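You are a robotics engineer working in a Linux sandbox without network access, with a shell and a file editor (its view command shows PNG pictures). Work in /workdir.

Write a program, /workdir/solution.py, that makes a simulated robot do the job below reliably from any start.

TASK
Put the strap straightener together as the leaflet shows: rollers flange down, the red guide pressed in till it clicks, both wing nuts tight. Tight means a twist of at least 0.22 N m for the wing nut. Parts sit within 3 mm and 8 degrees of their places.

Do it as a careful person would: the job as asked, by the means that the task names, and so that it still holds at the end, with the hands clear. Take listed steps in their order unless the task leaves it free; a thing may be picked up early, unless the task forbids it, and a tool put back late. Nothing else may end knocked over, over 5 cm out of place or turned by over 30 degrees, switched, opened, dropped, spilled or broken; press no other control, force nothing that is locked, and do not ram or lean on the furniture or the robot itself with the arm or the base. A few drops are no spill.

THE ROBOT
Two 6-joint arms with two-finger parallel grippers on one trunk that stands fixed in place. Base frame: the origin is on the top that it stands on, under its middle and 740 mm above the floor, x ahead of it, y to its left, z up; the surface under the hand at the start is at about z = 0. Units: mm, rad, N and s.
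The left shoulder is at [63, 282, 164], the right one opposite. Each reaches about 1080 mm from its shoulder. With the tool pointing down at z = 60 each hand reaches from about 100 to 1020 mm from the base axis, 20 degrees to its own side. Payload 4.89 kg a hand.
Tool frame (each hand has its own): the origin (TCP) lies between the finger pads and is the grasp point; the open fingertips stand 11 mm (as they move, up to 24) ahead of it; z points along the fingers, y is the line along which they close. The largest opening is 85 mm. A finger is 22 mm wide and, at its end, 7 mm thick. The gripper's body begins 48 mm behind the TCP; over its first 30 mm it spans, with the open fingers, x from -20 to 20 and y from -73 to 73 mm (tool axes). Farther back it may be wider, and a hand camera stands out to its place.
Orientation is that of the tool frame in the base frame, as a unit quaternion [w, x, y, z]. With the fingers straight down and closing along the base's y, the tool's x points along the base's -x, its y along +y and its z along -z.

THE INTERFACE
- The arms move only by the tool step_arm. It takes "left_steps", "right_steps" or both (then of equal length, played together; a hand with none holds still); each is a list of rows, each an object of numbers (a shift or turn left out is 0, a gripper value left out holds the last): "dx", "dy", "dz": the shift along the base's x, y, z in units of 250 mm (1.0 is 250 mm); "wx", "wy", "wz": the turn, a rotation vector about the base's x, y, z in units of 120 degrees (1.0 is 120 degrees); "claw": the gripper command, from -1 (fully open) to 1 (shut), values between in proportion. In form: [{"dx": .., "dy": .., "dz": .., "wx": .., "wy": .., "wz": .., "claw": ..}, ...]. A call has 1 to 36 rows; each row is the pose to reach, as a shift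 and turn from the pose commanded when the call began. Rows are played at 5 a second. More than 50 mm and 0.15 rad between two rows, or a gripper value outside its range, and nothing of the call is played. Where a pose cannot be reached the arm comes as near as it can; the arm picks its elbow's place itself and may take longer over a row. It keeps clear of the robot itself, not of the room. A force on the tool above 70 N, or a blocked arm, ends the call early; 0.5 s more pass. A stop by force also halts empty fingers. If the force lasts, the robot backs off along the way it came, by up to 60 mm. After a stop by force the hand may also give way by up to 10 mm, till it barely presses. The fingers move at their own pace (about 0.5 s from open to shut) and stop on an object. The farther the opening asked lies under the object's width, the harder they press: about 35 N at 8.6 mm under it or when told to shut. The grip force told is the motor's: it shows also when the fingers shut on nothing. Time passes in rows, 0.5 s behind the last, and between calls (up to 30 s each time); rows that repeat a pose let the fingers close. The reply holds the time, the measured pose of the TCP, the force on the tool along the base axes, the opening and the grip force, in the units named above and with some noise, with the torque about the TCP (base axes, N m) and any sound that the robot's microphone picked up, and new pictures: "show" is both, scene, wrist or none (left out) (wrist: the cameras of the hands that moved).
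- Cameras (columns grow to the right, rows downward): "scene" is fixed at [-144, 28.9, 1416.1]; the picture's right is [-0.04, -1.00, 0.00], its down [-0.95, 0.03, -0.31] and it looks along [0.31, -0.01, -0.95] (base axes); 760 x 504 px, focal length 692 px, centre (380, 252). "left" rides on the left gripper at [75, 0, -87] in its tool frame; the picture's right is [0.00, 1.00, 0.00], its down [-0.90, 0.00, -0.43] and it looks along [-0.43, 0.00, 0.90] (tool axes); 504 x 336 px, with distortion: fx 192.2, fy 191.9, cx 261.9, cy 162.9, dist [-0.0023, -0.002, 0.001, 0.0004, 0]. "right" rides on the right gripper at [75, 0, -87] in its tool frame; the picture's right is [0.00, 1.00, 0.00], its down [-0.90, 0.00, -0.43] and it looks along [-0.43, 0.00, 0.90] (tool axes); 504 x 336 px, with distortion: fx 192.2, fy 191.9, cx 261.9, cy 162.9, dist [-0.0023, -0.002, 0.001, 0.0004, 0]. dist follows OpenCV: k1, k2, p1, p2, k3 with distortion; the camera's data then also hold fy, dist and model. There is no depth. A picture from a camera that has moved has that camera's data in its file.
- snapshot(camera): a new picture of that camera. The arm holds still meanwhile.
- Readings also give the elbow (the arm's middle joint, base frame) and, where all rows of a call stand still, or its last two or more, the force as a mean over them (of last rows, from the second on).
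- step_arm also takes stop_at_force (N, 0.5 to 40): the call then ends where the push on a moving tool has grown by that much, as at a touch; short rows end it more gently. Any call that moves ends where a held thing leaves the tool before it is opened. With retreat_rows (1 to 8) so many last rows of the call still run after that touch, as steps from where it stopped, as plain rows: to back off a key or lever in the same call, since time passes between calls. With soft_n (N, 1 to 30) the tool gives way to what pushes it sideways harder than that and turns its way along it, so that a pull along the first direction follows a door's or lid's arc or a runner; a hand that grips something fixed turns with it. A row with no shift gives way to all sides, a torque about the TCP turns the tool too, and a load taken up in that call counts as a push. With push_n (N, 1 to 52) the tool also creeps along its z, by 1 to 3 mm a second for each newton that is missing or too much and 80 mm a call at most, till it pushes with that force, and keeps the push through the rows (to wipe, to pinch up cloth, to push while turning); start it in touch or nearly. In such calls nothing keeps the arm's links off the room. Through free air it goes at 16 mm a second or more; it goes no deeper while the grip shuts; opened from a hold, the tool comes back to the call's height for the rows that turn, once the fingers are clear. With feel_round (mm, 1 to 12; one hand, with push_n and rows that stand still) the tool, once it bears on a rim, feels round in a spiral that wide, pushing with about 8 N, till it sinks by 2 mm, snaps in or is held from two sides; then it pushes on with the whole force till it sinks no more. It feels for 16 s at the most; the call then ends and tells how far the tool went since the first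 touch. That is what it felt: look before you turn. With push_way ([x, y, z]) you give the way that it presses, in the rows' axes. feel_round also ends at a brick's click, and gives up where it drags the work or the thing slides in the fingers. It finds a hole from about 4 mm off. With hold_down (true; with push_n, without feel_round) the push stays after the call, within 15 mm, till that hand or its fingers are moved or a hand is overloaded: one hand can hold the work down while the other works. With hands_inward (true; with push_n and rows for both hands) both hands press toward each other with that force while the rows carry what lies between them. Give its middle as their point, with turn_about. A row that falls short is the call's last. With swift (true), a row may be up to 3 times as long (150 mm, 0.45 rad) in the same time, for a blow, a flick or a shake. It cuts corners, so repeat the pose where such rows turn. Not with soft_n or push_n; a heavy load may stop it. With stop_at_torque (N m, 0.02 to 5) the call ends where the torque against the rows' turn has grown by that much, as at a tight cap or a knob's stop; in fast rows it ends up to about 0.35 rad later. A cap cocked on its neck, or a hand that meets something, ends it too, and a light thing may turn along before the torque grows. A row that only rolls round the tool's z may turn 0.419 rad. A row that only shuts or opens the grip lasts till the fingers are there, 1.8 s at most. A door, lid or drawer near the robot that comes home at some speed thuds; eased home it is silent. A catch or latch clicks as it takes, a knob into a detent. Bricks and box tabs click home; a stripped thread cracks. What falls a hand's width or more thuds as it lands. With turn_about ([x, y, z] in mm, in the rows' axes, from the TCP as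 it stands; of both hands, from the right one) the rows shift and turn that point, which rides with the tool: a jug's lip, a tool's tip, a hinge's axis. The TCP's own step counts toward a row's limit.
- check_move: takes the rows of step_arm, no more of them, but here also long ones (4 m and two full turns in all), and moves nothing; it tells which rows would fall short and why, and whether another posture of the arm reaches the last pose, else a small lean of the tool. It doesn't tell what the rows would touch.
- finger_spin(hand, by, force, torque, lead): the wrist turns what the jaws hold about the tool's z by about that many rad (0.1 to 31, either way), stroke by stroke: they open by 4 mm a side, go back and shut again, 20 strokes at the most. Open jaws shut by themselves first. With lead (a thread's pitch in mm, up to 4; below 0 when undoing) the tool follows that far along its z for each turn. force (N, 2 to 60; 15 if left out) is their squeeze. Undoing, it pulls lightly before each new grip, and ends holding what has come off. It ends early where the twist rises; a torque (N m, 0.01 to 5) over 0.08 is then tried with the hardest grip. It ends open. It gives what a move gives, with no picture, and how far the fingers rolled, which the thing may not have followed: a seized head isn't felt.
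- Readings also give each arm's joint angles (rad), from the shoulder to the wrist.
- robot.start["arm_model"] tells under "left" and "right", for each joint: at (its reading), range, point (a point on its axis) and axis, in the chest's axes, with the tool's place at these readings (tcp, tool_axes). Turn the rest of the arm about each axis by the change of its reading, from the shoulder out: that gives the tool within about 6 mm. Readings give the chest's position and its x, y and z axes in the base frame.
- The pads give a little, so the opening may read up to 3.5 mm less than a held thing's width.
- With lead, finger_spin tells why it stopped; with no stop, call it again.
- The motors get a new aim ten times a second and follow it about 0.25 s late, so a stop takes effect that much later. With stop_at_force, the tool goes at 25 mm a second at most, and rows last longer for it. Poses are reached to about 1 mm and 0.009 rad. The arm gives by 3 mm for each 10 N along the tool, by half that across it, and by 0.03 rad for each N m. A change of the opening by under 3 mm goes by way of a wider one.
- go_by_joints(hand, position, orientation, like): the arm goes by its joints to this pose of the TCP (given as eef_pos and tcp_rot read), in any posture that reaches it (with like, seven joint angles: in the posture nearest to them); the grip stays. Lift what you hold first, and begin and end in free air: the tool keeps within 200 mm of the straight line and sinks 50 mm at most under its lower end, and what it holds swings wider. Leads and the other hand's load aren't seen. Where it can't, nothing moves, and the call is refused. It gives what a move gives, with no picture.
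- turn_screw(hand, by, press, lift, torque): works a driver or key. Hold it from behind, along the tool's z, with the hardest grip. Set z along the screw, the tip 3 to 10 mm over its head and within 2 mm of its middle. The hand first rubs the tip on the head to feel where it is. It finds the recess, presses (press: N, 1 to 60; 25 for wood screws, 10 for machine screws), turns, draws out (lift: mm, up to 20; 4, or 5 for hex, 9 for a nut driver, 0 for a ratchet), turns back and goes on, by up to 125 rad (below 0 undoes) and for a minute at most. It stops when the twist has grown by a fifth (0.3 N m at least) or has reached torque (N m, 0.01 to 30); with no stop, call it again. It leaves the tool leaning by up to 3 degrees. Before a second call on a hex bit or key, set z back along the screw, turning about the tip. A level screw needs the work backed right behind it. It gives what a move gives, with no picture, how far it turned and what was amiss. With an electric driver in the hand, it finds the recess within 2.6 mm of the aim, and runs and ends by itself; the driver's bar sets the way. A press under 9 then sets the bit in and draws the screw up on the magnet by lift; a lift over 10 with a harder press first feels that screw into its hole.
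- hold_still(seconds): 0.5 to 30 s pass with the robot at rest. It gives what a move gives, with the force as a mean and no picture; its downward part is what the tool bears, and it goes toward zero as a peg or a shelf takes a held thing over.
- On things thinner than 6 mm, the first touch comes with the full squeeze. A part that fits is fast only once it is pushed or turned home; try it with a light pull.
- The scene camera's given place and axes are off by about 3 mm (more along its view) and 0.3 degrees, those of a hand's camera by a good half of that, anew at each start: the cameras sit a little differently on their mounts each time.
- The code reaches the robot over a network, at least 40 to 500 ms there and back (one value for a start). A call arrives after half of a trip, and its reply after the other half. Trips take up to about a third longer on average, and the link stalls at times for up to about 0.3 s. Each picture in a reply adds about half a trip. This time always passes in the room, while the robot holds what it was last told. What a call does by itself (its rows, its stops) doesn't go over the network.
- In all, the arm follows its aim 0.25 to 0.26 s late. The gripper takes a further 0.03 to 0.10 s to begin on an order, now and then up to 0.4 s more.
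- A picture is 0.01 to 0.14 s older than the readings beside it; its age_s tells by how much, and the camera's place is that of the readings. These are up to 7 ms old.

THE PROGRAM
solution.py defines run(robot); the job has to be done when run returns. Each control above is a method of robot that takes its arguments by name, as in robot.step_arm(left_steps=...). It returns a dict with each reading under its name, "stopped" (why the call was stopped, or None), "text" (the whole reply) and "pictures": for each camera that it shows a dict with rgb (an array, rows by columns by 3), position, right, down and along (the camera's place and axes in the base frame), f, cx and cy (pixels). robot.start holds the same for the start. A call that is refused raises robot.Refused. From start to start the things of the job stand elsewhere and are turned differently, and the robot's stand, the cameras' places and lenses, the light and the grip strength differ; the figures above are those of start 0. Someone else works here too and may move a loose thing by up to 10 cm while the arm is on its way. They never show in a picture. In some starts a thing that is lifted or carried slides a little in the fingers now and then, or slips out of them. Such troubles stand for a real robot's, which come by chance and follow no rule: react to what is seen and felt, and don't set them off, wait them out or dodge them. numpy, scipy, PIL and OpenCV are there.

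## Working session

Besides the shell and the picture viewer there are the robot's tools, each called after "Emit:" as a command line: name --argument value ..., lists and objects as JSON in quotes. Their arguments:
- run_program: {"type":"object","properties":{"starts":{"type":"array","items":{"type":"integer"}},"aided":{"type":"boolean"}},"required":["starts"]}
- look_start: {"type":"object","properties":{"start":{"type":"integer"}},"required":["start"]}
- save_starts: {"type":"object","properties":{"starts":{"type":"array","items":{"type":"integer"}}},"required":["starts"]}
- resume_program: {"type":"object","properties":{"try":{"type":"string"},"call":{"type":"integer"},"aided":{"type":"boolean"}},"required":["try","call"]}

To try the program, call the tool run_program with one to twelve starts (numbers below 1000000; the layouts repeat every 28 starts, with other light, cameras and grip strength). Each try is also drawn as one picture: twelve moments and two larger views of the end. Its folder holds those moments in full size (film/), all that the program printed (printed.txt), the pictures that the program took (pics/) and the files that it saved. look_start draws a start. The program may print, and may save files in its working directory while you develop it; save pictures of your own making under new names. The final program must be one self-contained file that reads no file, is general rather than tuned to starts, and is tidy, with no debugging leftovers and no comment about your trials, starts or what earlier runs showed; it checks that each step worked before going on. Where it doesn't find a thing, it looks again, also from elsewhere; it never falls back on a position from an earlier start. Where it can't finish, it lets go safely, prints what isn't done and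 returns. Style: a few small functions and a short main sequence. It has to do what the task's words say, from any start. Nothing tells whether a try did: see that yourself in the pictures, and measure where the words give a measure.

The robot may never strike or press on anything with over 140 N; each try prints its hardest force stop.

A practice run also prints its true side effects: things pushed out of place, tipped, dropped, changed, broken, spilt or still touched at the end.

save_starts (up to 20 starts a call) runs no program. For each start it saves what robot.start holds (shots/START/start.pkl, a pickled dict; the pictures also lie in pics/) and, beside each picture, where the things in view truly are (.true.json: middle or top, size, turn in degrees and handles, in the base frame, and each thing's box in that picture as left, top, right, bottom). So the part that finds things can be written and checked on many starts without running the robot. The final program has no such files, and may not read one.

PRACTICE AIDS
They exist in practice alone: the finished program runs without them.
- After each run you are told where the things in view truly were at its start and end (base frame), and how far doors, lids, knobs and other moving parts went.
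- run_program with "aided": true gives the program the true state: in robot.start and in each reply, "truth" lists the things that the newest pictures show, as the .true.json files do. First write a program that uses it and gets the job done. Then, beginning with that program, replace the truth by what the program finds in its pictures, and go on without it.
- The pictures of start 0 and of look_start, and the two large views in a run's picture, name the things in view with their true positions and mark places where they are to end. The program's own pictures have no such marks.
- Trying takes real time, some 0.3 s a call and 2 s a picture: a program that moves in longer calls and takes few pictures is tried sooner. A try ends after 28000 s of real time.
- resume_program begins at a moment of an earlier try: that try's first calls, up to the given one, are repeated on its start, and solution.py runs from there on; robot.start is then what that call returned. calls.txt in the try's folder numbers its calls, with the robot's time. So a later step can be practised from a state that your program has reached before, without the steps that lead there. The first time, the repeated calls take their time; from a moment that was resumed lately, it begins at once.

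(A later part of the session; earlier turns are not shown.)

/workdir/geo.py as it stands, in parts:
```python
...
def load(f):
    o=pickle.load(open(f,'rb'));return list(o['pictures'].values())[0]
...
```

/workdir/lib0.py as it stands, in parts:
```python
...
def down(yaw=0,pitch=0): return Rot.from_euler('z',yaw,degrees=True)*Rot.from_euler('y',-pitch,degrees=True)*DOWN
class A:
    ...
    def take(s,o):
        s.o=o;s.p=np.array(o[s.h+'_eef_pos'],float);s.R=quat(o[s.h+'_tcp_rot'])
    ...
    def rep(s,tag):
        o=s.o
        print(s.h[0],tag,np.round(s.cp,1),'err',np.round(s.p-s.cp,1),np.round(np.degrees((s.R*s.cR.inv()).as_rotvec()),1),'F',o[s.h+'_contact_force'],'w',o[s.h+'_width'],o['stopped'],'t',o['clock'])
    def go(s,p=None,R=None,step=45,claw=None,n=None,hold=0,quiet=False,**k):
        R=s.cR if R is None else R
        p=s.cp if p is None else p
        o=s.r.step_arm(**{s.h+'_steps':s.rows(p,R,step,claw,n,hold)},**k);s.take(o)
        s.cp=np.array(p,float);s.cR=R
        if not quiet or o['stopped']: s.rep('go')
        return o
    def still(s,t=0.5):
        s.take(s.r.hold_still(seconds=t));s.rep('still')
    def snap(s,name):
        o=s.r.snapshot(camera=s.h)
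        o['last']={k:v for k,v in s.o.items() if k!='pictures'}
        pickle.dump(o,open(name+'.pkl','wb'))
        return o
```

```bash
cd /workdir; cat runs/007*/log.txt; python3 -c "
import pickle,glob
r=pickle.load(open(glob.glob('runs/007*/reach.pkl')[0],'rb'))
def c(t):
    if t is None:return ' '
    if 'every' in t:return '.'
    if 'other arm' in t:return 'o'
    if 'body' in t:return 'B'
    if 'joint 6' in t:return '6'
    if 'joint' in t:return t.split('joint ')[1][0]
    return 'S'
print('     '+' '.join('%4d'%y for y in range(450,-460,-50)))
for x in range(325,-30,-50): print('%4d '%x+' '.join(''.join(c(r.get((x,y,w))) for w in (0,90,180,-90)) for y in range(450,-460,-50)))
print(set(t.split('(')[1][7:50].split(';')[0] for t in r.values() if '(' in t))
"
```

```text
300 450 every row is in reach
200 450 every row is in reach
200 600 every row is in reach
150 500 every row is in reach
120 400 every row is in reach
250 700 every row is in reach
      450  400  350  300  250  200  150  100   50    0  -50 -100 -150 -200 -250 -300 -350 -400 -450
 325 3333 .... .... ....                                                   .... ..6. ..6. ..6. ..6.
 275 .... .... .... ....                                                   .... B.6. BB6B BB6B BB6B
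 225 oB.B oB.B .... .... .... .... .... .... .... .... .... .... .... .... BBBB BB6B BB6B BB6B BB6B
 175 oooo oooo ooBo .... .... .... .... .... .... .... .... .... .... .... BBBB BBBB BBBB BBBB BBBB
 125 oooo oooo oooo o.oo .... .... .... .... .... .... .... .... .... BBBB BBBB BBBB BBBB BBBB BBBB
  75 oooo oooo oooo oooo ...o .... .... .... .B.B BB.B .B.B .... .... BBBB BBBB BBBB BBBB BBBB BBBB
  25 oooo oooo oooo oooo B.Bo .... BBBB BBBB BBBB BBBB BBBB B.B. .... BBBB BBBB BBBB BBBB BBBB BBBB
 -25 oooo oooo oooo o.oo .... .... BBBB BBBB BBBB BBBB BBBB B.BB .... BBBB BBBB BBBB BBBB BBBB BBBB
{'joint 6 at its end ', "the arm would meet the robot's body", 'the arm would meet the other arm', 'joint 3 at its end '}
```

```bash
cd /workdir; cat >> lib0.py <<'E'
import sys,builtins
LOG=open('log.txt','w')
def print(*a): builtins.print(*a,file=LOG,flush=True)
def swing(side,q1,along=200,z=450):
    d=np.radians(-side*q1);u=np.array([np.cos(d),np.sin(d)]);n=np.array([-u[1],u[0]])*-side
    return np.r_[np.array([60,420*side])+along*u+134*n,z],down(-side*q1)
def brief(o):
    print('   |',' | '.join(l for l in o['text'].split('\n') if not any(l.startswith(k) for k in ('clock','left_','right_','chest'))))
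def tr(o,name):
    print('   truth',[(t['centre'],t['yaw'],t['tilt']) for t in o['truth'] if t['name']==name])
E
cat lib0.py > solution.py; cat >> solution.py <<'E'
def run(robot):
    L=A(robot,'left');R=A(robot,'right')
    L.go([500,300,400],quiet=True);R.go([500,-300,400],quiet=True)
    for q in range(0,166,15): R.go(*swing(-1,q),quiet=True)
    for tgt in ([264,-31,100],[200,139,100],[400,100,60],[252,-42,70]):
        L.go(tgt,hold=2)
        for i in range(4): L.go(hold=4)
        for i in range(4): 
            e=np.array(tgt)-L.p;L.go(L.cp+e);print('     left',np.round(L.p-tgt,1))
        L.cp=L.cp
    L.go([400,100,60],claw=1,hold=3)
    for w in (0,10,20,30,45,60,85):
        L.go([400,60,60],claw=1-2*w/85,hold=3,quiet=True) if 0 else None
        L.go([330,150,40],claw=1-2*w/85,hold=3,quiet=True)
        o=L.go([330,150,0],stop_at_force=3,step=5,quiet=True);brief(o)
        L.still();print('w',w,o['left_width'],L.p)
        L.cp=L.p.copy();L.go(L.p+[0,0,20])
E
```

```text
(no output)
```

Emit:
run_program --starts '[0]' --aided true

```text
start 0: the program ran to its end; ended at 103 s after 79 calls; force stops 1, the hardest at 70 N; side effects: none; picture: runs/008_start0/film.png
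truly, at the start (base frame, mm): straightener base middle [264.0, -31.0, 30.0], turned -93.0 degrees; axle middle [197.0, 259.0, 28.0], turned -89.0 degrees; roller middle [117.0, 26.0, 11.0], turned -136.0 degrees; roller middle [147.0, -238.0, 11.0], turned -100.0 degrees; axle middle [199.0, 199.0, 28.0], turned -89.0 degrees; roller middle [410.0, 146.0, 11.0], turned 153.0 degrees; roller middle [385.0, -323.0, 11.0], turned -19.0 degrees; roller middle [551.0, 156.0, 11.0], turned 13.0 degrees; brass spacer middle [89.0, -220.0, 11.0], turned 48.0 degrees; brass spacer middle [148.0, -156.0, 11.0], turned -176.0 degrees; cover plate middle [368.0, -47.0, 17.0], turned -88.0 degrees; wing nut middle [230.0, -255.0, 10.0], turned -148.0 degrees; wing nut middle [386.0, -223.0, 10.0], turned 141.0 degrees; strap guide middle [438.0, -66.0, 17.0], turned 20.0 degrees; woven hamper middle [600.0, 400.0, 90.0], turned -85.0 degrees; leaflet middle [581.0, -100.0, 133.0], turned -86.0 degrees
truly, at the end (base frame, mm): straightener base middle [257.0, -33.0, 30.0], turned -91.0 degrees; axle middle [197.0, 259.0, 28.0], turned -89.0 degrees; roller middle [117.0, 26.0, 11.0], turned -136.0 degrees; roller middle [147.0, -238.0, 11.0], turned -100.0 degrees; axle middle [199.0, 199.0, 28.0], turned -89.0 degrees; roller middle [385.0, -323.0, 11.0], turned -19.0 degrees; roller middle [551.0, 156.0, 11.0], turned 13.0 degrees; brass spacer middle [89.0, -220.0, 11.0], turned 48.0 degrees; brass spacer middle [148.0, -156.0, 11.0], turned -176.0 degrees; cover plate middle [368.0, -47.0, 17.0], turned -88.0 degrees; wing nut middle [230.0, -255.0, 10.0], turned -148.0 degrees; wing nut middle [386.0, -223.0, 10.0], turned 141.0 degrees; strap guide middle [438.0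, -66.0, 17.0], turned 20.0 degrees; axle holder middle [199.0, 199.0, 10.0], turned -89.0 degrees; plate rest middle [367.0, -47.0, 7.0], turned -88.0 degrees; leaflet middle [581.0, -100.0, 133.0], turned -86.0 degrees
```

```bash
cd /workdir; cut -c1-250 runs/008*/log.txt | sed 's/F \[[^]]*\] w 85.[0-9] None//'
```

```text
l go [264. -31. 100.] err [ 1.3  0.5 -0.3] [0. 0. 0.]  t 20.1
l go [264. -31. 100.] err [ 1.5  0.5 -0.2] [0. 0. 0.]  t 21.7
l go [264. -31. 100.] err [ 1.5  0.5 -0.2] [0. 0. 0.]  t 23.3
l go [264. -31. 100.] err [ 1.5  0.5 -0.2] [0. 0. 0.]  t 25.0
l go [264. -31. 100.] err [ 1.5  0.5 -0.2] [0. 0. 0.]  t 26.6
l go [262.5 -31.5 100.2] err [ 1.1  0.9 -0.5] [0. 0. 0.]  t 27.4
     left [-0.4  0.4 -0.3]
l go [262.9 -31.9 100.5] err [ 0.7  0.2 -0.1] [0. 0. 0.]  t 28.2
     left [-0.4 -0.7  0.4]
l go [263.3 -31.2 100.1] err [1.4 0.3 0.1] [0. 0. 0.]  t 29.1
     left [0.7 0.1 0.2]
l go [262.6 -31.3  99.9] err [0.4 0.3 0.3] [0. 0. 0.]  t 29.9
     left [-1.   0.   0.2]
l go [200. 139. 100.] err [ 0.2  0.3 -2.3] [0. 0. 0.]  t 31.9
l go [200. 139. 100.] err [ 0.3  0.3 -2.3] [0. 0. 0.]  t 33.5
l go [200. 139. 100.] err [ 0.3  0.3 -2.3] [0. 0. 0.]  t 35.2
l go [200. 139. 100.] err [ 0.3  0.3 -2.3] [0. 0. 0.]  t 36.8
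l go [200. 139. 100.] err [ 0.3  0.3 -2.3] [0. 0. 0.]  t 38.4
l go [199.7 138.7 102.3] err [-0.2  0.7 -1. ] [0. 0. 0.]  t 39.2
     left [-0.5  0.4  1.3]
l go [200.2 138.3 101. ] err [-0.7  0.   0.4] [0. 0. 0.]  t 40.1
     left [-0.5 -0.7  1.4]
l go [200.7 139.   99.6] err [-0.6 -0.2 -0.1] [0. 0. 0.]  t 40.9
     left [ 0.1 -0.2 -0.5]
l go [200.6 139.2 100.1] err [-0.5  0.7  0.4] [0. 0. 0.]  t 41.7
     left [0.1 0.9 0.5]
l go [400. 100.  60.] err [ 0.6  0.9 -0.2] [0. 0. 0.]  t 43.7
l go [400. 100.  60.] err [ 0.5  0.9 -0.2] [0. 0. 0.]  t 45.3
l go [400. 100.  60.] err [ 0.5  0.9 -0.2] [0. 0. 0.]  t 47.0
l go [400. 100.  60.] err [ 0.5  0.9 -0.2] [0. 0. 0.]  t 48.6
l go [400. 100.  60.] err [ 0.5  0.9 -0.2] [0. 0. 0.]  t 50.2
l go [399.5  99.1  60.2] err [-0.2  0.8 -0.5] [0. 0. 0.]  t 51.0
     left [-0.7 -0.1 -0.3]
l go [400.2  99.2  60.5] err [0.2 0.7 0.1] [0. 0. 0.]  t 51.8
     left [ 0.4 -0.1  0.6]
l go [399.8  99.3  59.9] err [-0.3  0.6 -0.4] [0. 0. 0.]  t 52.6
     left [-0.5 -0.1 -0.5]
l go [400.3  99.4  60.4] err [-0.5  0.6 -0.1] [0. 0. 0.]  t 53.5
     left [-0.2  0.   0.3]
l go [252. -42.  70.] err [-2.4 -5.3 -0.4] [0. 0. 0.]  t 55.5
l go [252. -42.  70.] err [-2.2 -5.2 -0.4] [0. 0. 0.]  t 57.1
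l go [252. -42.  70.] err [-2.2 -5.2 -0.4] [0. 0. 0.]  t 58.7
l go [252. -42.  70.] err [-2.2 -5.2 -0.4] [0. 0. 0.]  t 60.4
l go [252. -42.  70.] err [-2.2 -5.2 -0.4] [0. 0. 0.]  t 62.0
l go [254.2 -36.8  70.4] err [-2.1 -4.  -0.1] [0. 0. 0.]  t 62.8
     left [0.1 1.2 0.3]
l go [254.1 -38.   70.1] err [-2.1 -2.9  0.2] [0. 0. 0.]  t 63.6
     left [0.  1.1 0.3]
l go [254.1 -39.1  69.8] err [-1.  -1.8  0.4] [0. 0. 0.]  t 64.5
     left [1.1 1.1 0.2]
l go [253.  -40.2  69.6] err [-1.  -1.5 -0.5] [0. 0. 0.]  t 65.3
     left [ 0.   0.3 -0.9]
l go [400. 100.  60.] err [ 0.2  0.1 -0.3] [-0.1  0.1  0. ] F [-0.5, 0.5, 0.2] w 0.2 None t 67.5
l go [330. 150.   0.] err [-0.4 -0.6 24. ] [-0.1  0.1  0. ] F [0.6, -1.1, -0.1] w 0.2 stopped in row 5 (left hand): the force on the tool changed by as much as was asked; the commanded pose now lies on the row's line, as far along as the tool got t 7
   | left joints allow a turn about the tool's z of: [3.491, -2.618] | stopped in row 5 (left hand): the force on the tool changed by as much as was asked; the commanded pose now lies on the row's line, as far along as the tool got
l still [330. 150.   0.] err [-0.5 -0.6 24. ] [-0.1  0.1  0. ] F [0.7, 0.3, 1.5] w 0.2 None t 71.9
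w 0 0.2 [329.5 149.4  24. ]
l go [329.5 149.4  44. ] err [ 0.4  0.7 -0.1] [-0.1  0.1  0. ] F [-0.5, 0.0, -0.1] w 0.2 None t 72.7
l go [330. 150.   0.] err [ 0.3 -0.8 24.2] [-0.1  0.1  0. ] F [-1.1, 0.5, 0.7] w 9.9 stopped in row 5 (left hand): the force on the tool changed by as much as was asked; the commanded pose now lies on the row's line, as far along as the tool got t 75
   | left joints allow a turn about the tool's z of: [3.491, -2.618] | stopped in row 5 (left hand): the force on the tool changed by as much as was asked; the commanded pose now lies on the row's line, as far along as the tool got
l still [330. 150.   0.] err [ 0.4  0.2 24.4] [-0.1  0.1  0. ] F [-0.6, 0.3, 0.6] w 9.9 None t 76.8
w 10 9.9 [330.4 150.2  24.4]
l go [330.4 150.2  44.4] err [-0.5  0.5  1.4] [-0.1  0.   0. ] F [0.5, 0.1, -0.4] w 9.9 None t 77.7
l go [330. 150.   0.] err [ 0.2  0.5 24.3] [-0.1  0.1  0. ] F [0.3, -0.2, 0.6] w 20.3 stopped in row 5 (left hand): the force on the tool changed by as much as was asked; the commanded pose now lies on the row's line, as far along as the tool got t 8
   | left joints allow a turn about the tool's z of: [3.491, -2.618] | stopped in row 5 (left hand): the force on the tool changed by as much as was asked; the commanded pose now lies on the row's line, as far along as the tool got
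l still [330. 150.   0.] err [ 0.1  0.5 24.3] [-0.1  0.   0. ] F [1.0, 0.2, 0.4] w 20.3 None t 81.8
w 20 20.3 [330.1 150.5  24.3]
l go [330.1 150.5  44.3] err [ 0.6  0.9 -0.2] [-0.2  0.   0. ] F [0.0, -0.4, 0.6] w 20.3 None t 82.7
l go [330. 150.   0.] err [ 1.   0.1 23.6] [-0.1  0.1  0. ] F [-0.2, 0.0, 0.6] w 30.0 stopped in row 5 (left hand): the force on the tool passed its limit at 70 N (the readings are from after the stop); the commanded pose is now the measured one t 85
   | left joints allow a turn about the tool's z of: [3.491, -2.618] | stops so far: 1, the hardest at 70 N | stopped in row 5 (left hand): the force on the tool passed its limit at 70 N (the readings are from after the stop); the commanded pose is n
l still [330. 150.   0.] err [ 1.   0.1 23.8] [-0.2  0.   0. ] F [-0.7, -0.1, 0.6] w 30.0 None t 86.7
w 30 30.0 [331.  150.1  23.8]
l go [331.  150.1  43.8] err [ 0.5 -0.7 -0.6] [-0.2  0.   0. ] F [0.4, 1.1, 0.7] w 30.0 None t 87.5
l go [330. 150.   0.] err [ 0.6 -0.4 21.9] [-0.1  0.   0. ] F [0.9, 0.0, 1.4] w 44.9 stopped in row 6 (left hand): the force on the tool changed by as much as was asked; the commanded pose now lies on the row's line, as far along as the tool got t 90
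   | left joints allow a turn about the tool's z of: [3.491, -2.618] | stops so far: 1, the hardest at 70 N | stopped in row 6 (left hand): the force on the tool changed by as much as was asked; the commanded pose now lies on the row's line, as far a
l still [330. 150.   0.] err [ 0.6 -0.3 21.9] [-0.1  0.   0. ] F [0.0, -0.1, 0.9] w 44.9 None t 91.8
w 45 44.9 [330.6 149.7  21.9]
l go [330.6 149.7  41.9] err [ 0.7  0.  -1.3] [-0.2  0.   0. ] F [0.0, -0.4, -0.3] w 44.9 None t 92.6
l go [330. 150.   0.] err [ 0.   0.1 18.9] [-0.1  0.   0. ] F [0.1, 0.5, 1.5] w 60.2 stopped in row 6 (left hand): the force on the tool changed by as much as was asked; the commanded pose now lies on the row's line, as far along as the tool got t 95
   | left joints allow a turn about the tool's z of: [3.491, -2.618] | stops so far: 1, the hardest at 70 N | stopped in row 6 (left hand): the force on the tool changed by as much as was asked; the commanded pose now lies on the row's line, as far a
l still [330. 150.   0.] err [-0.1  0.1 19. ] [-0.1  0.  -0.1] F [0.8, -0.5, 0.9] w 60.2 None t 97.0
w 60 60.2 [329.9 150.1  19. ]
l go [329.9 150.1  39. ] err [ 0.7 -0.8  0.5] [-0.2  0.   0. ] F [0.1, 1.0, -0.8] w 60.2 None t 97.8
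l go [330. 150.   0.] err [-0.3 -0.3 10.9] [-0.1  0.   0. ] F [-0.3, -0.6, 1.3] w 85.3 stopped in row 8 (left hand): the force on the tool changed by as much as was asked; the commanded pose now lies on the row's line, as far along as the tool got t 
   | left joints allow a turn about the tool's z of: [3.491, -2.618] | stops so far: 1, the hardest at 70 N | stopped in row 8 (left hand): the force on the tool changed by as much as was asked; the commanded pose now lies on the row's line, as far a
l still [330. 150.   0.] err [-0.3 -0.2 10.9] [-0.1  0.   0. ] F [-0.2, 0.3, 1.2] w 84.8 None t 102.5
w 85 85.3 [329.7 149.8  10.9]
l go [329.7 149.8  30.9] err [0.9 0.3 0.3] [-0.2  0.   0. ] F [0.6, 0.6, -0.5] w 84.8 None t 103.3
```

```bash
cd /workdir; cat lib0.py > solution.py; cat >> solution.py <<'E'
def run(robot):
    L=A(robot,'left');R=A(robot,'right')
    L.go([400,200,300],quiet=True);L.go([400,200,120],quiet=True,hold=2)
    def seq(tag,ds,**k):
        out=[]
        for d in ds:
            L.go(L.cp+d,quiet=True,**k);out.append(L.p-[400,200,120])
        print(tag,'cmd',np.round(L.cp-[400,200,120],2))
        for a in np.array(out).T: print('  ',' '.join('%5.1f'%v for v in a))
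    seq('tiny',[[0.01,0,0]]*14)
    seq('0.1x',[[0.1,0,0]]*20)
    seq('0.25y',[[0,0.25,0]]*14)
    seq('1z',[[0,0,-1]]*12)
    seq('5z',[[0,0,-5],[0,0,5]]*6)
    seq('5z n5',[[0,0,-5],[0,0,5]]*6,n=5)
    seq('40z',[[0,0,-40],[0,0,40]]*5,hold=1)
    seq('push',[[0,0,0]]*3,push_n=3)
    brief(L.o)
E
```

```text
(no output)
```

Emit:
run_program --starts '[0]' --aided true

```text
start 0: the program ran to its end; ended at 95 s after 99 calls; force stops 0; side effects: none; picture: runs/009_start0/film.png
truly, at the start (base frame, mm): straightener base middle [264.0, -31.0, 30.0], turned -93.0 degrees; axle middle [197.0, 259.0, 28.0], turned -89.0 degrees; roller middle [117.0, 26.0, 11.0], turned -136.0 degrees; roller middle [147.0, -238.0, 11.0], turned -100.0 degrees; axle middle [199.0, 199.0, 28.0], turned -89.0 degrees; roller middle [410.0, 146.0, 11.0], turned 153.0 degrees; roller middle [385.0, -323.0, 11.0], turned -19.0 degrees; roller middle [551.0, 156.0, 11.0], turned 13.0 degrees; brass spacer middle [89.0, -220.0, 11.0], turned 48.0 degrees; brass spacer middle [148.0, -156.0, 11.0], turned -176.0 degrees; cover plate middle [368.0, -47.0, 17.0], turned -88.0 degrees; wing nut middle [230.0, -255.0, 10.0], turned -148.0 degrees; wing nut middle [386.0, -223.0, 10.0], turned 141.0 degrees; strap guide middle [438.0, -66.0, 17.0], turned 20.0 degrees; woven hamper middle [600.0, 400.0, 90.0], turned -85.0 degrees; leaflet middle [581.0, -100.0, 133.0], turned -86.0 degrees
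truly, at the end (base frame, mm): straightener base middle [264.0, -31.0, 30.0], turned -93.0 degrees; axle middle [197.0, 259.0, 28.0], turned -89.0 degrees; roller middle [117.0, 26.0, 11.0], turned -136.0 degrees; roller middle [147.0, -238.0, 11.0], turned -100.0 degrees; axle middle [199.0, 199.0, 28.0], turned -89.0 degrees; roller middle [410.0, 146.0, 11.0], turned 153.0 degrees; roller middle [385.0, -323.0, 11.0], turned -19.0 degrees; roller middle [551.0, 156.0, 11.0], turned 13.0 degrees; brass spacer middle [89.0, -220.0, 11.0], turned 48.0 degrees; brass spacer middle [148.0, -156.0, 11.0], turned -176.0 degrees; cover plate middle [368.0, -47.0, 17.0], turned -88.0 degrees; wing nut middle [230.0, -255.0, 10.0], turned -148.0 degrees; wing nut middle [386.0, -223.0, 10.0], turned 141.0 degrees; strap guide middle [438.0, -66.0, 17.0], turned 20.0 degrees; axle holder middle [199.0, 199.0, 10.0], turned -89.0 degrees; leaflet middle [581.0, -100.0, 133.0], turned -86.0 degrees
```

```bash
cd /workdir; cut -c1-350 runs/009*/log.txt
```

```text
tiny cmd [0.14 0.   0.  ]
    -1.5  -1.6  -1.5  -1.5  -1.5  -1.5  -1.5  -1.5  -1.5  -1.5  -1.5  -1.5  -1.5  -1.5
    -1.0  -1.0  -1.0  -1.0  -1.0  -1.0  -1.0  -1.0  -1.0  -1.0  -1.0  -1.0  -1.0  -1.0
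     3.8   3.8   3.8   3.8   3.8   3.8   3.8   3.8   3.8   3.8   3.8   3.8   3.8   3.8
0.1x cmd [2.14 0.   0.  ]
    -0.6  -0.6  -0.5  -0.5   0.3   1.1   1.1   1.1   0.2   0.6   0.6   0.6   0.7   0.7   1.5   0.7   0.7   0.5   1.6   1.6
     0.0   0.0  -0.1  -0.1   0.9   0.3   0.4   0.4   0.4   0.4   0.3   0.3  -0.1  -0.1  -0.2   0.6   0.3   0.3  -0.6   0.4
     2.6   1.5   0.3   0.4   0.6   0.4   0.4   0.4   0.5   0.4   0.4   0.4   0.9   0.9   1.0   0.9   0.8  -0.2  -0.3  -0.4
0.25y cmd [2.14 3.5  0.  ]
     2.7   2.4   2.4   2.1   2.0   2.1   2.1   2.3   2.0   2.0   2.0   1.5   1.5   1.4
     0.2   0.3   0.2   0.9   0.8   0.8   0.8   1.7   1.8   1.8   1.8   2.5   2.5   2.4
    -0.2   0.3   0.3  -0.4   0.6   0.6   0.6  -0.7   0.6   0.5   0.5   0.4   0.4  -0.6
1z cmd [  2.14   3.5  -12.  ]
     2.2   2.2   1.2   2.1   2.1   1.0   1.2   1.1   2.1   2.3   2.1   2.3
     2.3   2.2   2.2   2.2   2.2   2.2   2.3   2.0   2.2   2.1   2.8   3.1
    -0.7  -1.8  -3.2  -3.9  -4.9  -6.0  -6.8  -8.0  -8.1  -9.7 -11.0 -11.7
5z cmd [  2.14   3.5  -12.  ]
     2.3   2.0   2.4   2.4   2.4   2.6   2.3   2.4   2.5   2.2   2.4   2.0
     2.7   2.6   2.5   2.5   2.6   1.9   1.9   0.9   0.9   0.8   0.9   0.9
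   -17.4 -11.9 -16.5 -12.1 -16.7 -12.2 -16.8 -13.1 -17.1 -12.3 -17.5 -12.8
5z n5 cmd [  2.14   3.5  -12.  ]
     1.7   2.1   1.6   2.0   1.9   1.7   0.7   1.7   1.5   2.3   2.1   1.7
     2.2   2.5   2.7   2.1   2.8   2.6   3.6   3.6   3.7   3.4   3.7   2.7
   -17.3 -12.7 -16.4 -11.6 -16.9 -12.6 -17.1 -11.5 -16.2 -12.4 -16.6 -10.5
40z cmd [  2.14   3.5  -12.  ]
     1.5   0.4   0.7   0.4  -0.8  -2.9  -2.2   0.5   1.9   1.9
     2.5   2.5   1.6   2.2   2.3   3.8   4.9   4.5   2.4   1.0
   -51.1 -11.0 -48.7  -9.2 -50.6 -11.5 -50.6  -9.5 -51.0 -11.1
push cmd [  2.14   3.5  -12.  ]
     2.1   2.0   2.1
     0.9   1.1   0.6
   -12.1 -13.4 -14.3
   | left joints allow a turn about the tool's z of: [3.142, -2.793]
```

```bash
cd /workdir; cat >> lib0.py <<'E'
def ease(s,p,R=None,claw=None,step=40,tail=6,**k):
    R=s.cR if R is None else R
    p=np.array(p,float);d=p-s.cp;n=np.linalg.norm(d)
    u=d/n if n>1 else np.array([0,0,-1.])
    rows=s.rows(p-u*.1*tail,R,step,claw)
    for i in range(tail-1,-1,-1): rows+=s.rows(p-u*.1*i,R,claw=claw,n=1)
    o=s.r.step_arm(**{s.h+'_steps':rows},**k);s.take(o);s.cp=p;s.cR=R;s.rep('ease');return o
A.ease=ease
def press(s,n=4,**k):
    o=s.r.step_arm(**{s.h+'_steps':[{'dx':0}]*n},**k);s.take(o);s.cp=s.p.copy();s.rep('press');brief(o);return o
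A.press=press
def cl(w): return 1-2*w/85
def B(u,v,z): return np.r_[np.array([251.55,-42.07])+Rot.from_euler('z',-93.3,degrees=True).apply([u,v,0])[:2],z]
HOLES=[(-56,0),(0,0),(56,0),(-28,27),(28,27)]
E
cat lib0.py > solution.py; cat >> solution.py <<'E'
def run(robot):
    L=A(robot,'left');R=A(robot,'right')
    L.go([500,300,400],quiet=True);R.go([500,-300,400],quiet=True)
    for q in range(0,166,15): R.go(*swing(-1,q),quiet=True)
    for k,(xy,h,off) in enumerate(zip([(199.6,139),(199.1,169),(198.6,199),(198,229),(197.5,259)],HOLES,[(0,0),(0,0),(1,0),(0,2),(-2,2)])):
        print('=== axle',k,off)
        L.go([*xy,100],down(-90),claw=cl(24),quiet=True);L.ease([*xy,50]);L.go(claw=1,hold=3);print(L.o['left_gripper_force'])
        L.go([*xy,75],step=5);L.go([*xy,120],quiet=True);
        L.go(B(*h,120),quiet=True);L.ease(B(*h,67)+[*off,0]);L.snap(f'h{k}')
        o=L.press(push_n=10,feel_round=4)
        L.still()
        L.go(claw=cl(18),hold=2);L.go(L.p+[0,0,60],quiet=True);o=L.snap(f'i{k}');tr(o,'axle');tr(o,'straightener base')
E
```

```text
(no output)
```

Emit:
run_program --starts '[0]' --aided true

```text
start 0: the program ran to its end; ended at 137 s after 79 calls; force stops 0; side effects: none; picture: runs/010_start0/film.png
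truly, at the start (base frame, mm): straightener base middle [264.0, -31.0, 30.0], turned -93.0 degrees; axle middle [197.0, 259.0, 28.0], turned -89.0 degrees; roller middle [117.0, 26.0, 11.0], turned -136.0 degrees; roller middle [147.0, -238.0, 11.0], turned -100.0 degrees; axle middle [199.0, 199.0, 28.0], turned -89.0 degrees; roller middle [410.0, 146.0, 11.0], turned 153.0 degrees; roller middle [385.0, -323.0, 11.0], turned -19.0 degrees; roller middle [551.0, 156.0, 11.0], turned 13.0 degrees; brass spacer middle [89.0, -220.0, 11.0], turned 48.0 degrees; brass spacer middle [148.0, -156.0, 11.0], turned -176.0 degrees; cover plate middle [368.0, -47.0, 17.0], turned -88.0 degrees; wing nut middle [230.0, -255.0, 10.0], turned -148.0 degrees; wing nut middle [386.0, -223.0, 10.0], turned 141.0 degrees; strap guide middle [438.0, -66.0, 17.0], turned 20.0 degrees; woven hamper middle [600.0, 400.0, 90.0], turned -85.0 degrees; leaflet middle [581.0, -100.0, 133.0], turned -86.0 degrees
truly, at the end (base frame, mm): straightener base middle [264.0, -31.0, 30.0], turned -93.0 degrees; axle middle [276.0, -72.0, 30.0], turned -78.0 degrees; roller middle [117.0, 26.0, 11.0], turned -136.0 degrees; axle middle [279.0, -16.0, 30.0], turned -88.0 degrees; roller middle [147.0, -238.0, 11.0], turned -100.0 degrees; axle middle [248.0, -98.0, 30.0], turned -88.0 degrees; axle middle [250.0, -42.0, 30.0], turned -88.0 degrees; roller middle [385.0, -323.0, 11.0], turned -19.0 degrees; axle middle [253.0, 13.0, 30.0], turned -82.0 degrees; roller middle [551.0, 156.0, 11.0], turned 13.0 degrees; brass spacer middle [89.0, -220.0, 11.0], turned 48.0 degrees; brass spacer middle [148.0, -156.0, 11.0], turned -176.0 degrees; cover plate middle [368.0, -47.0, 17.0], turned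 -88.0 degrees; wing nut middle [230.0, -255.0, 10.0], turned -148.0 degrees; wing nut middle [386.0, -223.0, 10.0], turned 141.0 degrees; strap guide middle [438.0, -66.0, 17.0], turned 20.0 degrees
```

```bash
cd /workdir; cut -c1-450 runs/010*/log.txt | sed 's/left joints allow[^|]*|//'
```

```text
=== axle 0 (0, 0)
l ease [199.6 139.   50. ] err [-0.6  0.1 -0.2] [ 0.1 -0.1  0.2] F [-0.3, -0.4, -0.1] w 24.1 None t 22.0
l go [199.6 139.   50. ] err [ 0.   0.1 -0.1] [ 0.1 -0.1  0.2] F [0.4, -0.3, -0.2] w 7.9 None t 23.7
34.7
l go [199.6 139.   75. ] err [0.6 0.2 0.3] [ 0.1 -0.1  0.2] F [0.1, -1.0, -0.3] w 7.9 None t 25.3
l ease [254.8  13.8  67. ] err [-1.1  0.2 -0.1] [ 0.1 -0.1  0.2] F [0.7, 1.1, -0.4] w 7.9 None t 29.8
l press [253.2  11.2  51.6] err [0. 0. 0.] [0.8 0.2 0.2] F [-0.7, -2.0, 0.7] w 7.9 stopped in row 4 (left hand): it sank and bears again, or is held from two sides; the commanded pose is now the measured one t 38.0
   |  the left tool went since the first touch: [-0.3, -2.2, -0.1] | stopped in row 4 (left hand): it sank and bears again, or is held from two sides; the commanded pose is now the measured one
l still [253.2  11.2  51.6] err [0. 0. 0.] [0.8 0.  0.2] F [0.0, -2.2, -0.3] w 7.9 None t 39.1
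l go [253.2  11.2  51.6] err [ 0.2  0.8 -0.1] [1.  0.  0.2] F [0.0, -0.1, -0.2] w 18.2 None t 40.5
   truth [([197.0, 259.0, 28.0], -89.0, 0), ([199.0, 199.0, 28.0], -89.0, 0), ([253.0, 13.0, 30.0], -82.0, 0)]
   truth [([264.0, -31.0, 30.0], -93.0, 0)]
=== axle 1 (0, 0)
l ease [199.1 169.   50. ] err [ 0.4  0.8 -0.9] [1.  0.  0.2] F [-0.1, 0.6, 0.3] w 24.6 None t 45.5
l go [199.1 169.   50. ] err [ 0.3  0.9 -1. ] [1.  0.  0.2] F [-0.1, 0.3, -0.6] w 8.0 None t 47.2
34.1
l go [199.1 169.   75. ] err [-0.2  1.1  0.3] [1.  0.  0.2] F [-0.4, -0.6, 0.1] w 8.0 None t 48.9
l ease [251.6 -42.1  67. ] err [-0.6  0.8  0.1] [1.  0.  0.2] F [0.6, -1.2, -0.1] w 8.0 None t 53.5
l press [250.6 -42.6  50.8] err [0. 0. 0.] [1.9 0.2 0.2] F [-0.1, 0.9, 0.9] w 8.0 stopped in row 4 (left hand): it sank and bears again, or is held from two sides; the commanded pose is now the measured one t 62.0
   |  the left tool went since the first touch: [-0.2, -1.2, 0.0] | stopped in row 4 (left hand): it sank and bears again, or is held from two sides; the commanded pose is now the measured one
l still [250.6 -42.6  50.8] err [-0.1  0.   0. ] [1.9 0.2 0.2] F [-0.1, 1.6, 0.0] w 8.0 None t 63.1
l go [250.6 -42.6  50.8] err [-0.1  0.  -0.1] [1.9 0.2 0.2] F [-0.6, 0.2, -0.2] w 18.4 None t 64.6
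   truth [([197.0, 259.0, 28.0], -89.0, 0), ([199.0, 199.0, 28.0], -89.0, 0), ([250.0, -42.0, 30.0], -88.0, 0), ([253.0, 13.0, 30.0], -82.0, 0)]
   truth [([264.0, -31.0, 30.0], -93.0, 0)]
=== axle 2 (1, 0)
l ease [198.6 199.   50. ] err [ 0.3 -1.   0. ] [1.9 0.2 0.2] F [-0.7, 0.8, -0.4] w 24.4 None t 69.8
l go [198.6 199.   50. ] err [ 0.1 -1.  -0.1] [1.9 0.2 0.2] F [-0.4, -0.4, -0.3] w 7.9 None t 71.5
34.7
l go [198.6 199.   75. ] err [0.8 0.3 1.2] [1.9 0.2 0.2] F [-0.2, -0.1, 0.3] w 7.9 None t 73.1
l ease [249.3 -98.   67. ] err [0.1 0.6 0.2] [1.9 0.2 0.2] F [0.6, -1.0, 0.1] w 7.9 None t 78.3
l press [247.7 -99.1  52.1] err [0. 0. 0.] [1.3 0.2 0.2] F [-0.3, -0.3, 0.6] w 7.9 stopped in row 4 (left hand): it sank and bears again, or is held from two sides; the commanded pose is now the measured one t 83.8
   |  the left tool went since the first touch: [-2.0, -1.6, -10.9] | stopped in row 4 (left hand): it sank and bears again, or is held from two sides; the commanded pose is now the measured one
l still [247.7 -99.1  52.1] err [0.1 0.  0. ] [1.3 0.2 0.2] F [-0.3, -0.8, 0.3] w 7.9 None t 84.9
l go [247.7 -99.1  52.1] err [ 0.1  0.  -0.1] [1.3 0.2 0.2] F [0.5, 0.2, -0.4] w 18.4 None t 86.3
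   truth [([197.0, 260.0, 28.0], -89.0, 0), ([248.0, -98.0, 30.0], -88.0, 0), ([250.0, -42.0, 30.0], -88.0, 0), ([253.0, 13.0, 30.0], -82.0, 0)]
   truth [([264.0, -31.0, 30.0], -93.0, 0)]
=== axle 3 (0, 2)
l ease [198. 229.  50.] err [0.2 0.1 0.8] [1.4 0.1 0.2] F [-0.4, 0.5, -0.2] w 24.5 None t 92.0
l go [198. 229.  50.] err [0.2 0.1 0.8] [1.4 0.1 0.2] F [0.8, -0.5, 0.0] w 8.0 None t 93.6
34.6
l go [198. 229.  75.] err [-0.7  0.9  0.1] [1.4 0.1 0.2] F [-0.3, 0.4, -0.5] w 8.0 None t 95.2
l ease [280.1 -13.7  67. ] err [-0.3 -0.5  1.3] [1.3 0.  0.2] F [-0.2, 0.2, 0.2] w 8.0 None t 100.2
l press [278.7 -16.5  52.7] err [0. 0. 0.] [0.9 0.1 0.2] F [-0.6, -1.3, 1.1] w 8.0 stopped in row 4 (left hand): it sank and bears again, or is held from two sides; the commanded pose is now the measured one t 105.7
   |  the left tool went since the first touch: [-1.2, -2.4, -11.0] | stopped in row 4 (left hand): it sank and bears again, or is held from two sides; the commanded pose is now the measured one
l still [278.7 -16.5  52.7] err [0. 0. 0.] [0.9 0.1 0.2] F [0.7, 0.0, 0.2] w 8.0 None t 106.8
l go [278.7 -16.5  52.7] err [0.  0.1 0. ] [0.9 0.1 0.2] F [0.8, -0.2, 0.8] w 18.2 None t 108.3
   truth [([197.0, 260.0, 28.0], -89.0, 0), ([279.0, -16.0, 30.0], -88.0, 0), ([248.0, -98.0, 30.0], -88.0, 0), ([250.0, -42.0, 30.0], -88.0, 0), ([253.0, 13.0, 30.0], -82.0, 0)]
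   truth [([264.0, -31.0, 30.0], -93.0, 0)]
=== axle 4 (-2, 2)
l ease [197.5 259.   50. ] err [-0.4 -1.  11.7] [1.  0.2 0.2] F [-0.1, -0.2, 0.1] w 24.4 None t 112.5
l go [197.5 259.   50. ] err [-0.5 -1.  11.7] [0.9 0.1 0.2] F [0.6, -0.6, 1.1] w 8.2 None t 114.2
34.2
l go [197.5 259.   75. ] err [ 0.6 -0.4 12.1] [0.9 0.1 0.2] F [-0.3, 0.2, -0.1] w 8.2 None t 115.8
l ease [274.9 -69.6  67. ] err [ 0.1 -0.8 10.6] [0.9 0.1 0.2] F [0.9, -0.4, -0.1] w 8.2 None t 121.2
l press [275.9 -74.8  63. ] err [0. 0. 0.] [ 0.9 -0.1  0.2] F [-0.2, 0.4, 0.3] w 7.6 stopped in row 4 (left hand): it sank and bears again, or is held from two sides; the commanded pose is now the measured one t 132.7
   |  the left tool went since the first touch: [0.7, -4.4, -11.7] | stopped in row 4 (left hand): it sank and bears again, or is held from two sides; the commanded pose is now the measured one
l still [275.9 -74.8  63. ] err [0. 0. 0.] [ 0.8 -0.2  0.2] F [-0.3, 0.1, 0.3] w 7.6 None t 133.9
l go [275.9 -74.8  63. ] err [0. 0. 0.] [ 0.8 -0.2  0.2] F [-1.2, -0.2, -0.6] w 17.7 None t 135.3
   truth [([276.0, -72.0, 30.0], -78.0, 0), ([279.0, -16.0, 30.0], -88.0, 0), ([248.0, -98.0, 30.0], -88.0, 0), ([250.0, -42.0, 30.0], -88.0, 0), ([253.0, 13.0, 30.0], -82.0, 0)]
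   truth [([264.0, -31.0, 30.0], -93.0, 0)]
```

```bash
cd /workdir; tail -3 runs/010*/calls.txt; cat >> lib0.py <<'E'
def press(s,n=4,**k):
    o=s.r.step_arm(**{s.h+'_steps':[{'dx':0}]*n},**k);s.take(o);s.rep('press');s.cp=s.p.copy();s.cR=s.R;brief(o);return o
A.press=press
def brief(o):
    print('   |',' | '.join(l for l in o['text'].split('\n') if not any(l.startswith(k) for k in ('clock','left_','right_','chest','left joints allow','right joints allow'))))
YB=-93.3
E
cat lib0.py > solution.py; cat >> solution.py <<'E'
def run(robot):
    L=A(robot,'left')
    def pick(xy,z,w,yaw):
        L.go([*L.cp[:2],125],quiet=True)
        L.go([*xy,125],down(yaw),claw=cl(w+16),quiet=True);L.ease([*xy,z]);L.go(claw=1,hold=3,quiet=True);print('w',L.o['left_width'],L.o['left_gripper_force'])
        L.go([*xy,125],quiet=True)
    for k,(xy,h,off) in enumerate(zip([(117,26),(410,146),(551,156),(147,-238),(385,-323)],HOLES,[(0,0),(0,0),(1,0),(0,2),(-2,2)])):
        print('=== roller',k,off)
        if k==2: L.go([420,170,125],down(0),quiet=True)
        pick(xy,32,30,0 if k==2 else -90)
        if k==2: L.go([420,170,125],quiet=True)
        L.go(B(*h,125),down(YB),quiet=True);L.ease(B(*h,88)+[*off,0]);L.snap(f'h{k}')
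        o=L.press(push_n=8,feel_round=4)
        L.go(claw=cl(36),hold=2);L.go(L.p+[0,0,60],quiet=True);o=L.snap(f'i{k}');tr(o,'roller');tr(o,'straightener base')
    for k,(xy,h,off) in enumerate(zip([(89,-220),(148,-156)],[(-88,32.5),(88,32.5)],[(0,0),(2,0)])):
        print('=== spacer',k,off)
        pick(xy,32,16,-90)
        L.go(B(*h,125),down(YB),quiet=True);L.ease(B(*h,95)+[*off,0]);L.snap(f'hs{k}')
        o=L.press(push_n=8,feel_round=4)
        L.go(claw=cl(24),hold=2);L.go(L.p+[0,0,60],quiet=True);o=L.snap(f'is{k}');tr(o,'brass spacer');tr(o,'straightener base')
    print('=== guide')
    pick((438,-66),39,22,20)
    h=(-124,13.5)
    L.go(B(*h,125),down(YB),quiet=True);L.ease(B(*h,60));L.snap(f'hg')
    o=L.press(push_n=25,feel_round=4)
    L.go(claw=cl(30),hold=2);L.go(L.p+[0,0,60],quiet=True);o=L.snap(f'ig');tr(o,'strap guide');tr(o,'straightener base')
    print('=== cover')
    c=np.array([353.15,-47.41])+Rot.from_euler('z',-88.42,degrees=True).apply([0,16,0])[:2]
    pick(c,31,55,-88.42)
    h=(0,16)
    L.go(B(*h,125),down(YB),quiet=True);L.ease(B(*h,80));L.snap(f'hc')
    o=L.press(push_n=8,feel_round=3)
    L.go(claw=cl(65),hold=2);L.go(L.p+[0,0,60],quiet=True);o=L.snap(f'ic');tr(o,'cover plate');tr(o,'straightener base')
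    L.go(hold=1)
E
```

```text
77 135.3 s step_arm
78 136.3 s step_arm
79 136.4 s snapshot
```

Emit:
resume_program --try "010_start0" --call 78 --aided true

```text
start 0: the program ran to its end; ended at 378 s after 111 calls; force stops 1, the hardest at 70 N; side effects: none; picture: runs/011_start0/film.png
truly, at the start (base frame, mm): straightener base middle [264.0, -31.0, 30.0], turned -93.0 degrees; axle middle [197.0, 259.0, 28.0], turned -89.0 degrees; roller middle [117.0, 26.0, 11.0], turned -136.0 degrees; roller middle [147.0, -238.0, 11.0], turned -100.0 degrees; axle middle [199.0, 199.0, 28.0], turned -89.0 degrees; roller middle [410.0, 146.0, 11.0], turned 153.0 degrees; roller middle [385.0, -323.0, 11.0], turned -19.0 degrees; roller middle [551.0, 156.0, 11.0], turned 13.0 degrees; brass spacer middle [89.0, -220.0, 11.0], turned 48.0 degrees; brass spacer middle [148.0, -156.0, 11.0], turned -176.0 degrees; cover plate middle [368.0, -47.0, 17.0], turned -88.0 degrees; wing nut middle [230.0, -255.0, 10.0], turned -148.0 degrees; wing nut middle [386.0, -223.0, 10.0], turned 141.0 degrees; strap guide middle [438.0, -66.0, 17.0], turned 20.0 degrees; woven hamper middle [600.0, 400.0, 90.0], turned -85.0 degrees; leaflet middle [581.0, -100.0, 133.0], turned -86.0 degrees
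truly, at the end (base frame, mm): straightener base middle [263.0, -31.0, 30.0], turned -93.0 degrees; roller middle [253.0, 14.0, 29.0], turned -139.0 degrees; roller middle [278.0, -16.0, 29.0], turned -105.0 degrees; roller middle [249.0, -42.0, 29.0], turned 151.0 degrees; roller middle [281.0, -52.0, 34.0], turned 7.0 degrees; roller middle [551.0, 156.0, 11.0], turned 13.0 degrees; brass spacer middle [15.0, -228.0, 11.0], turned 44.0 degrees; cover plate middle [260.0, -45.0, 56.0], turned -89.0 degrees; wing nut middle [230.0, -255.0, 10.0], turned -148.0 degrees; wing nut middle [386.0, -223.0, 10.0], turned 141.0 degrees; strap guide middle [269.0, 81.0, 25.0], turned -95.0 degrees; plate rest middle [368.0, -47.0, 7.0], turned -88.0 degrees; axle holder middle [198.0, 200.0, 10.0], turned -88.0 degrees; leaflet middle [600.0, -104.0, 133.0], turned -90.0 degrees; brass pin middle [235.0, -415.0, 23.0], turned -90.0 degrees; brass pin middle [285.0, -415.0, 23.0], turned -90.0 degrees
```

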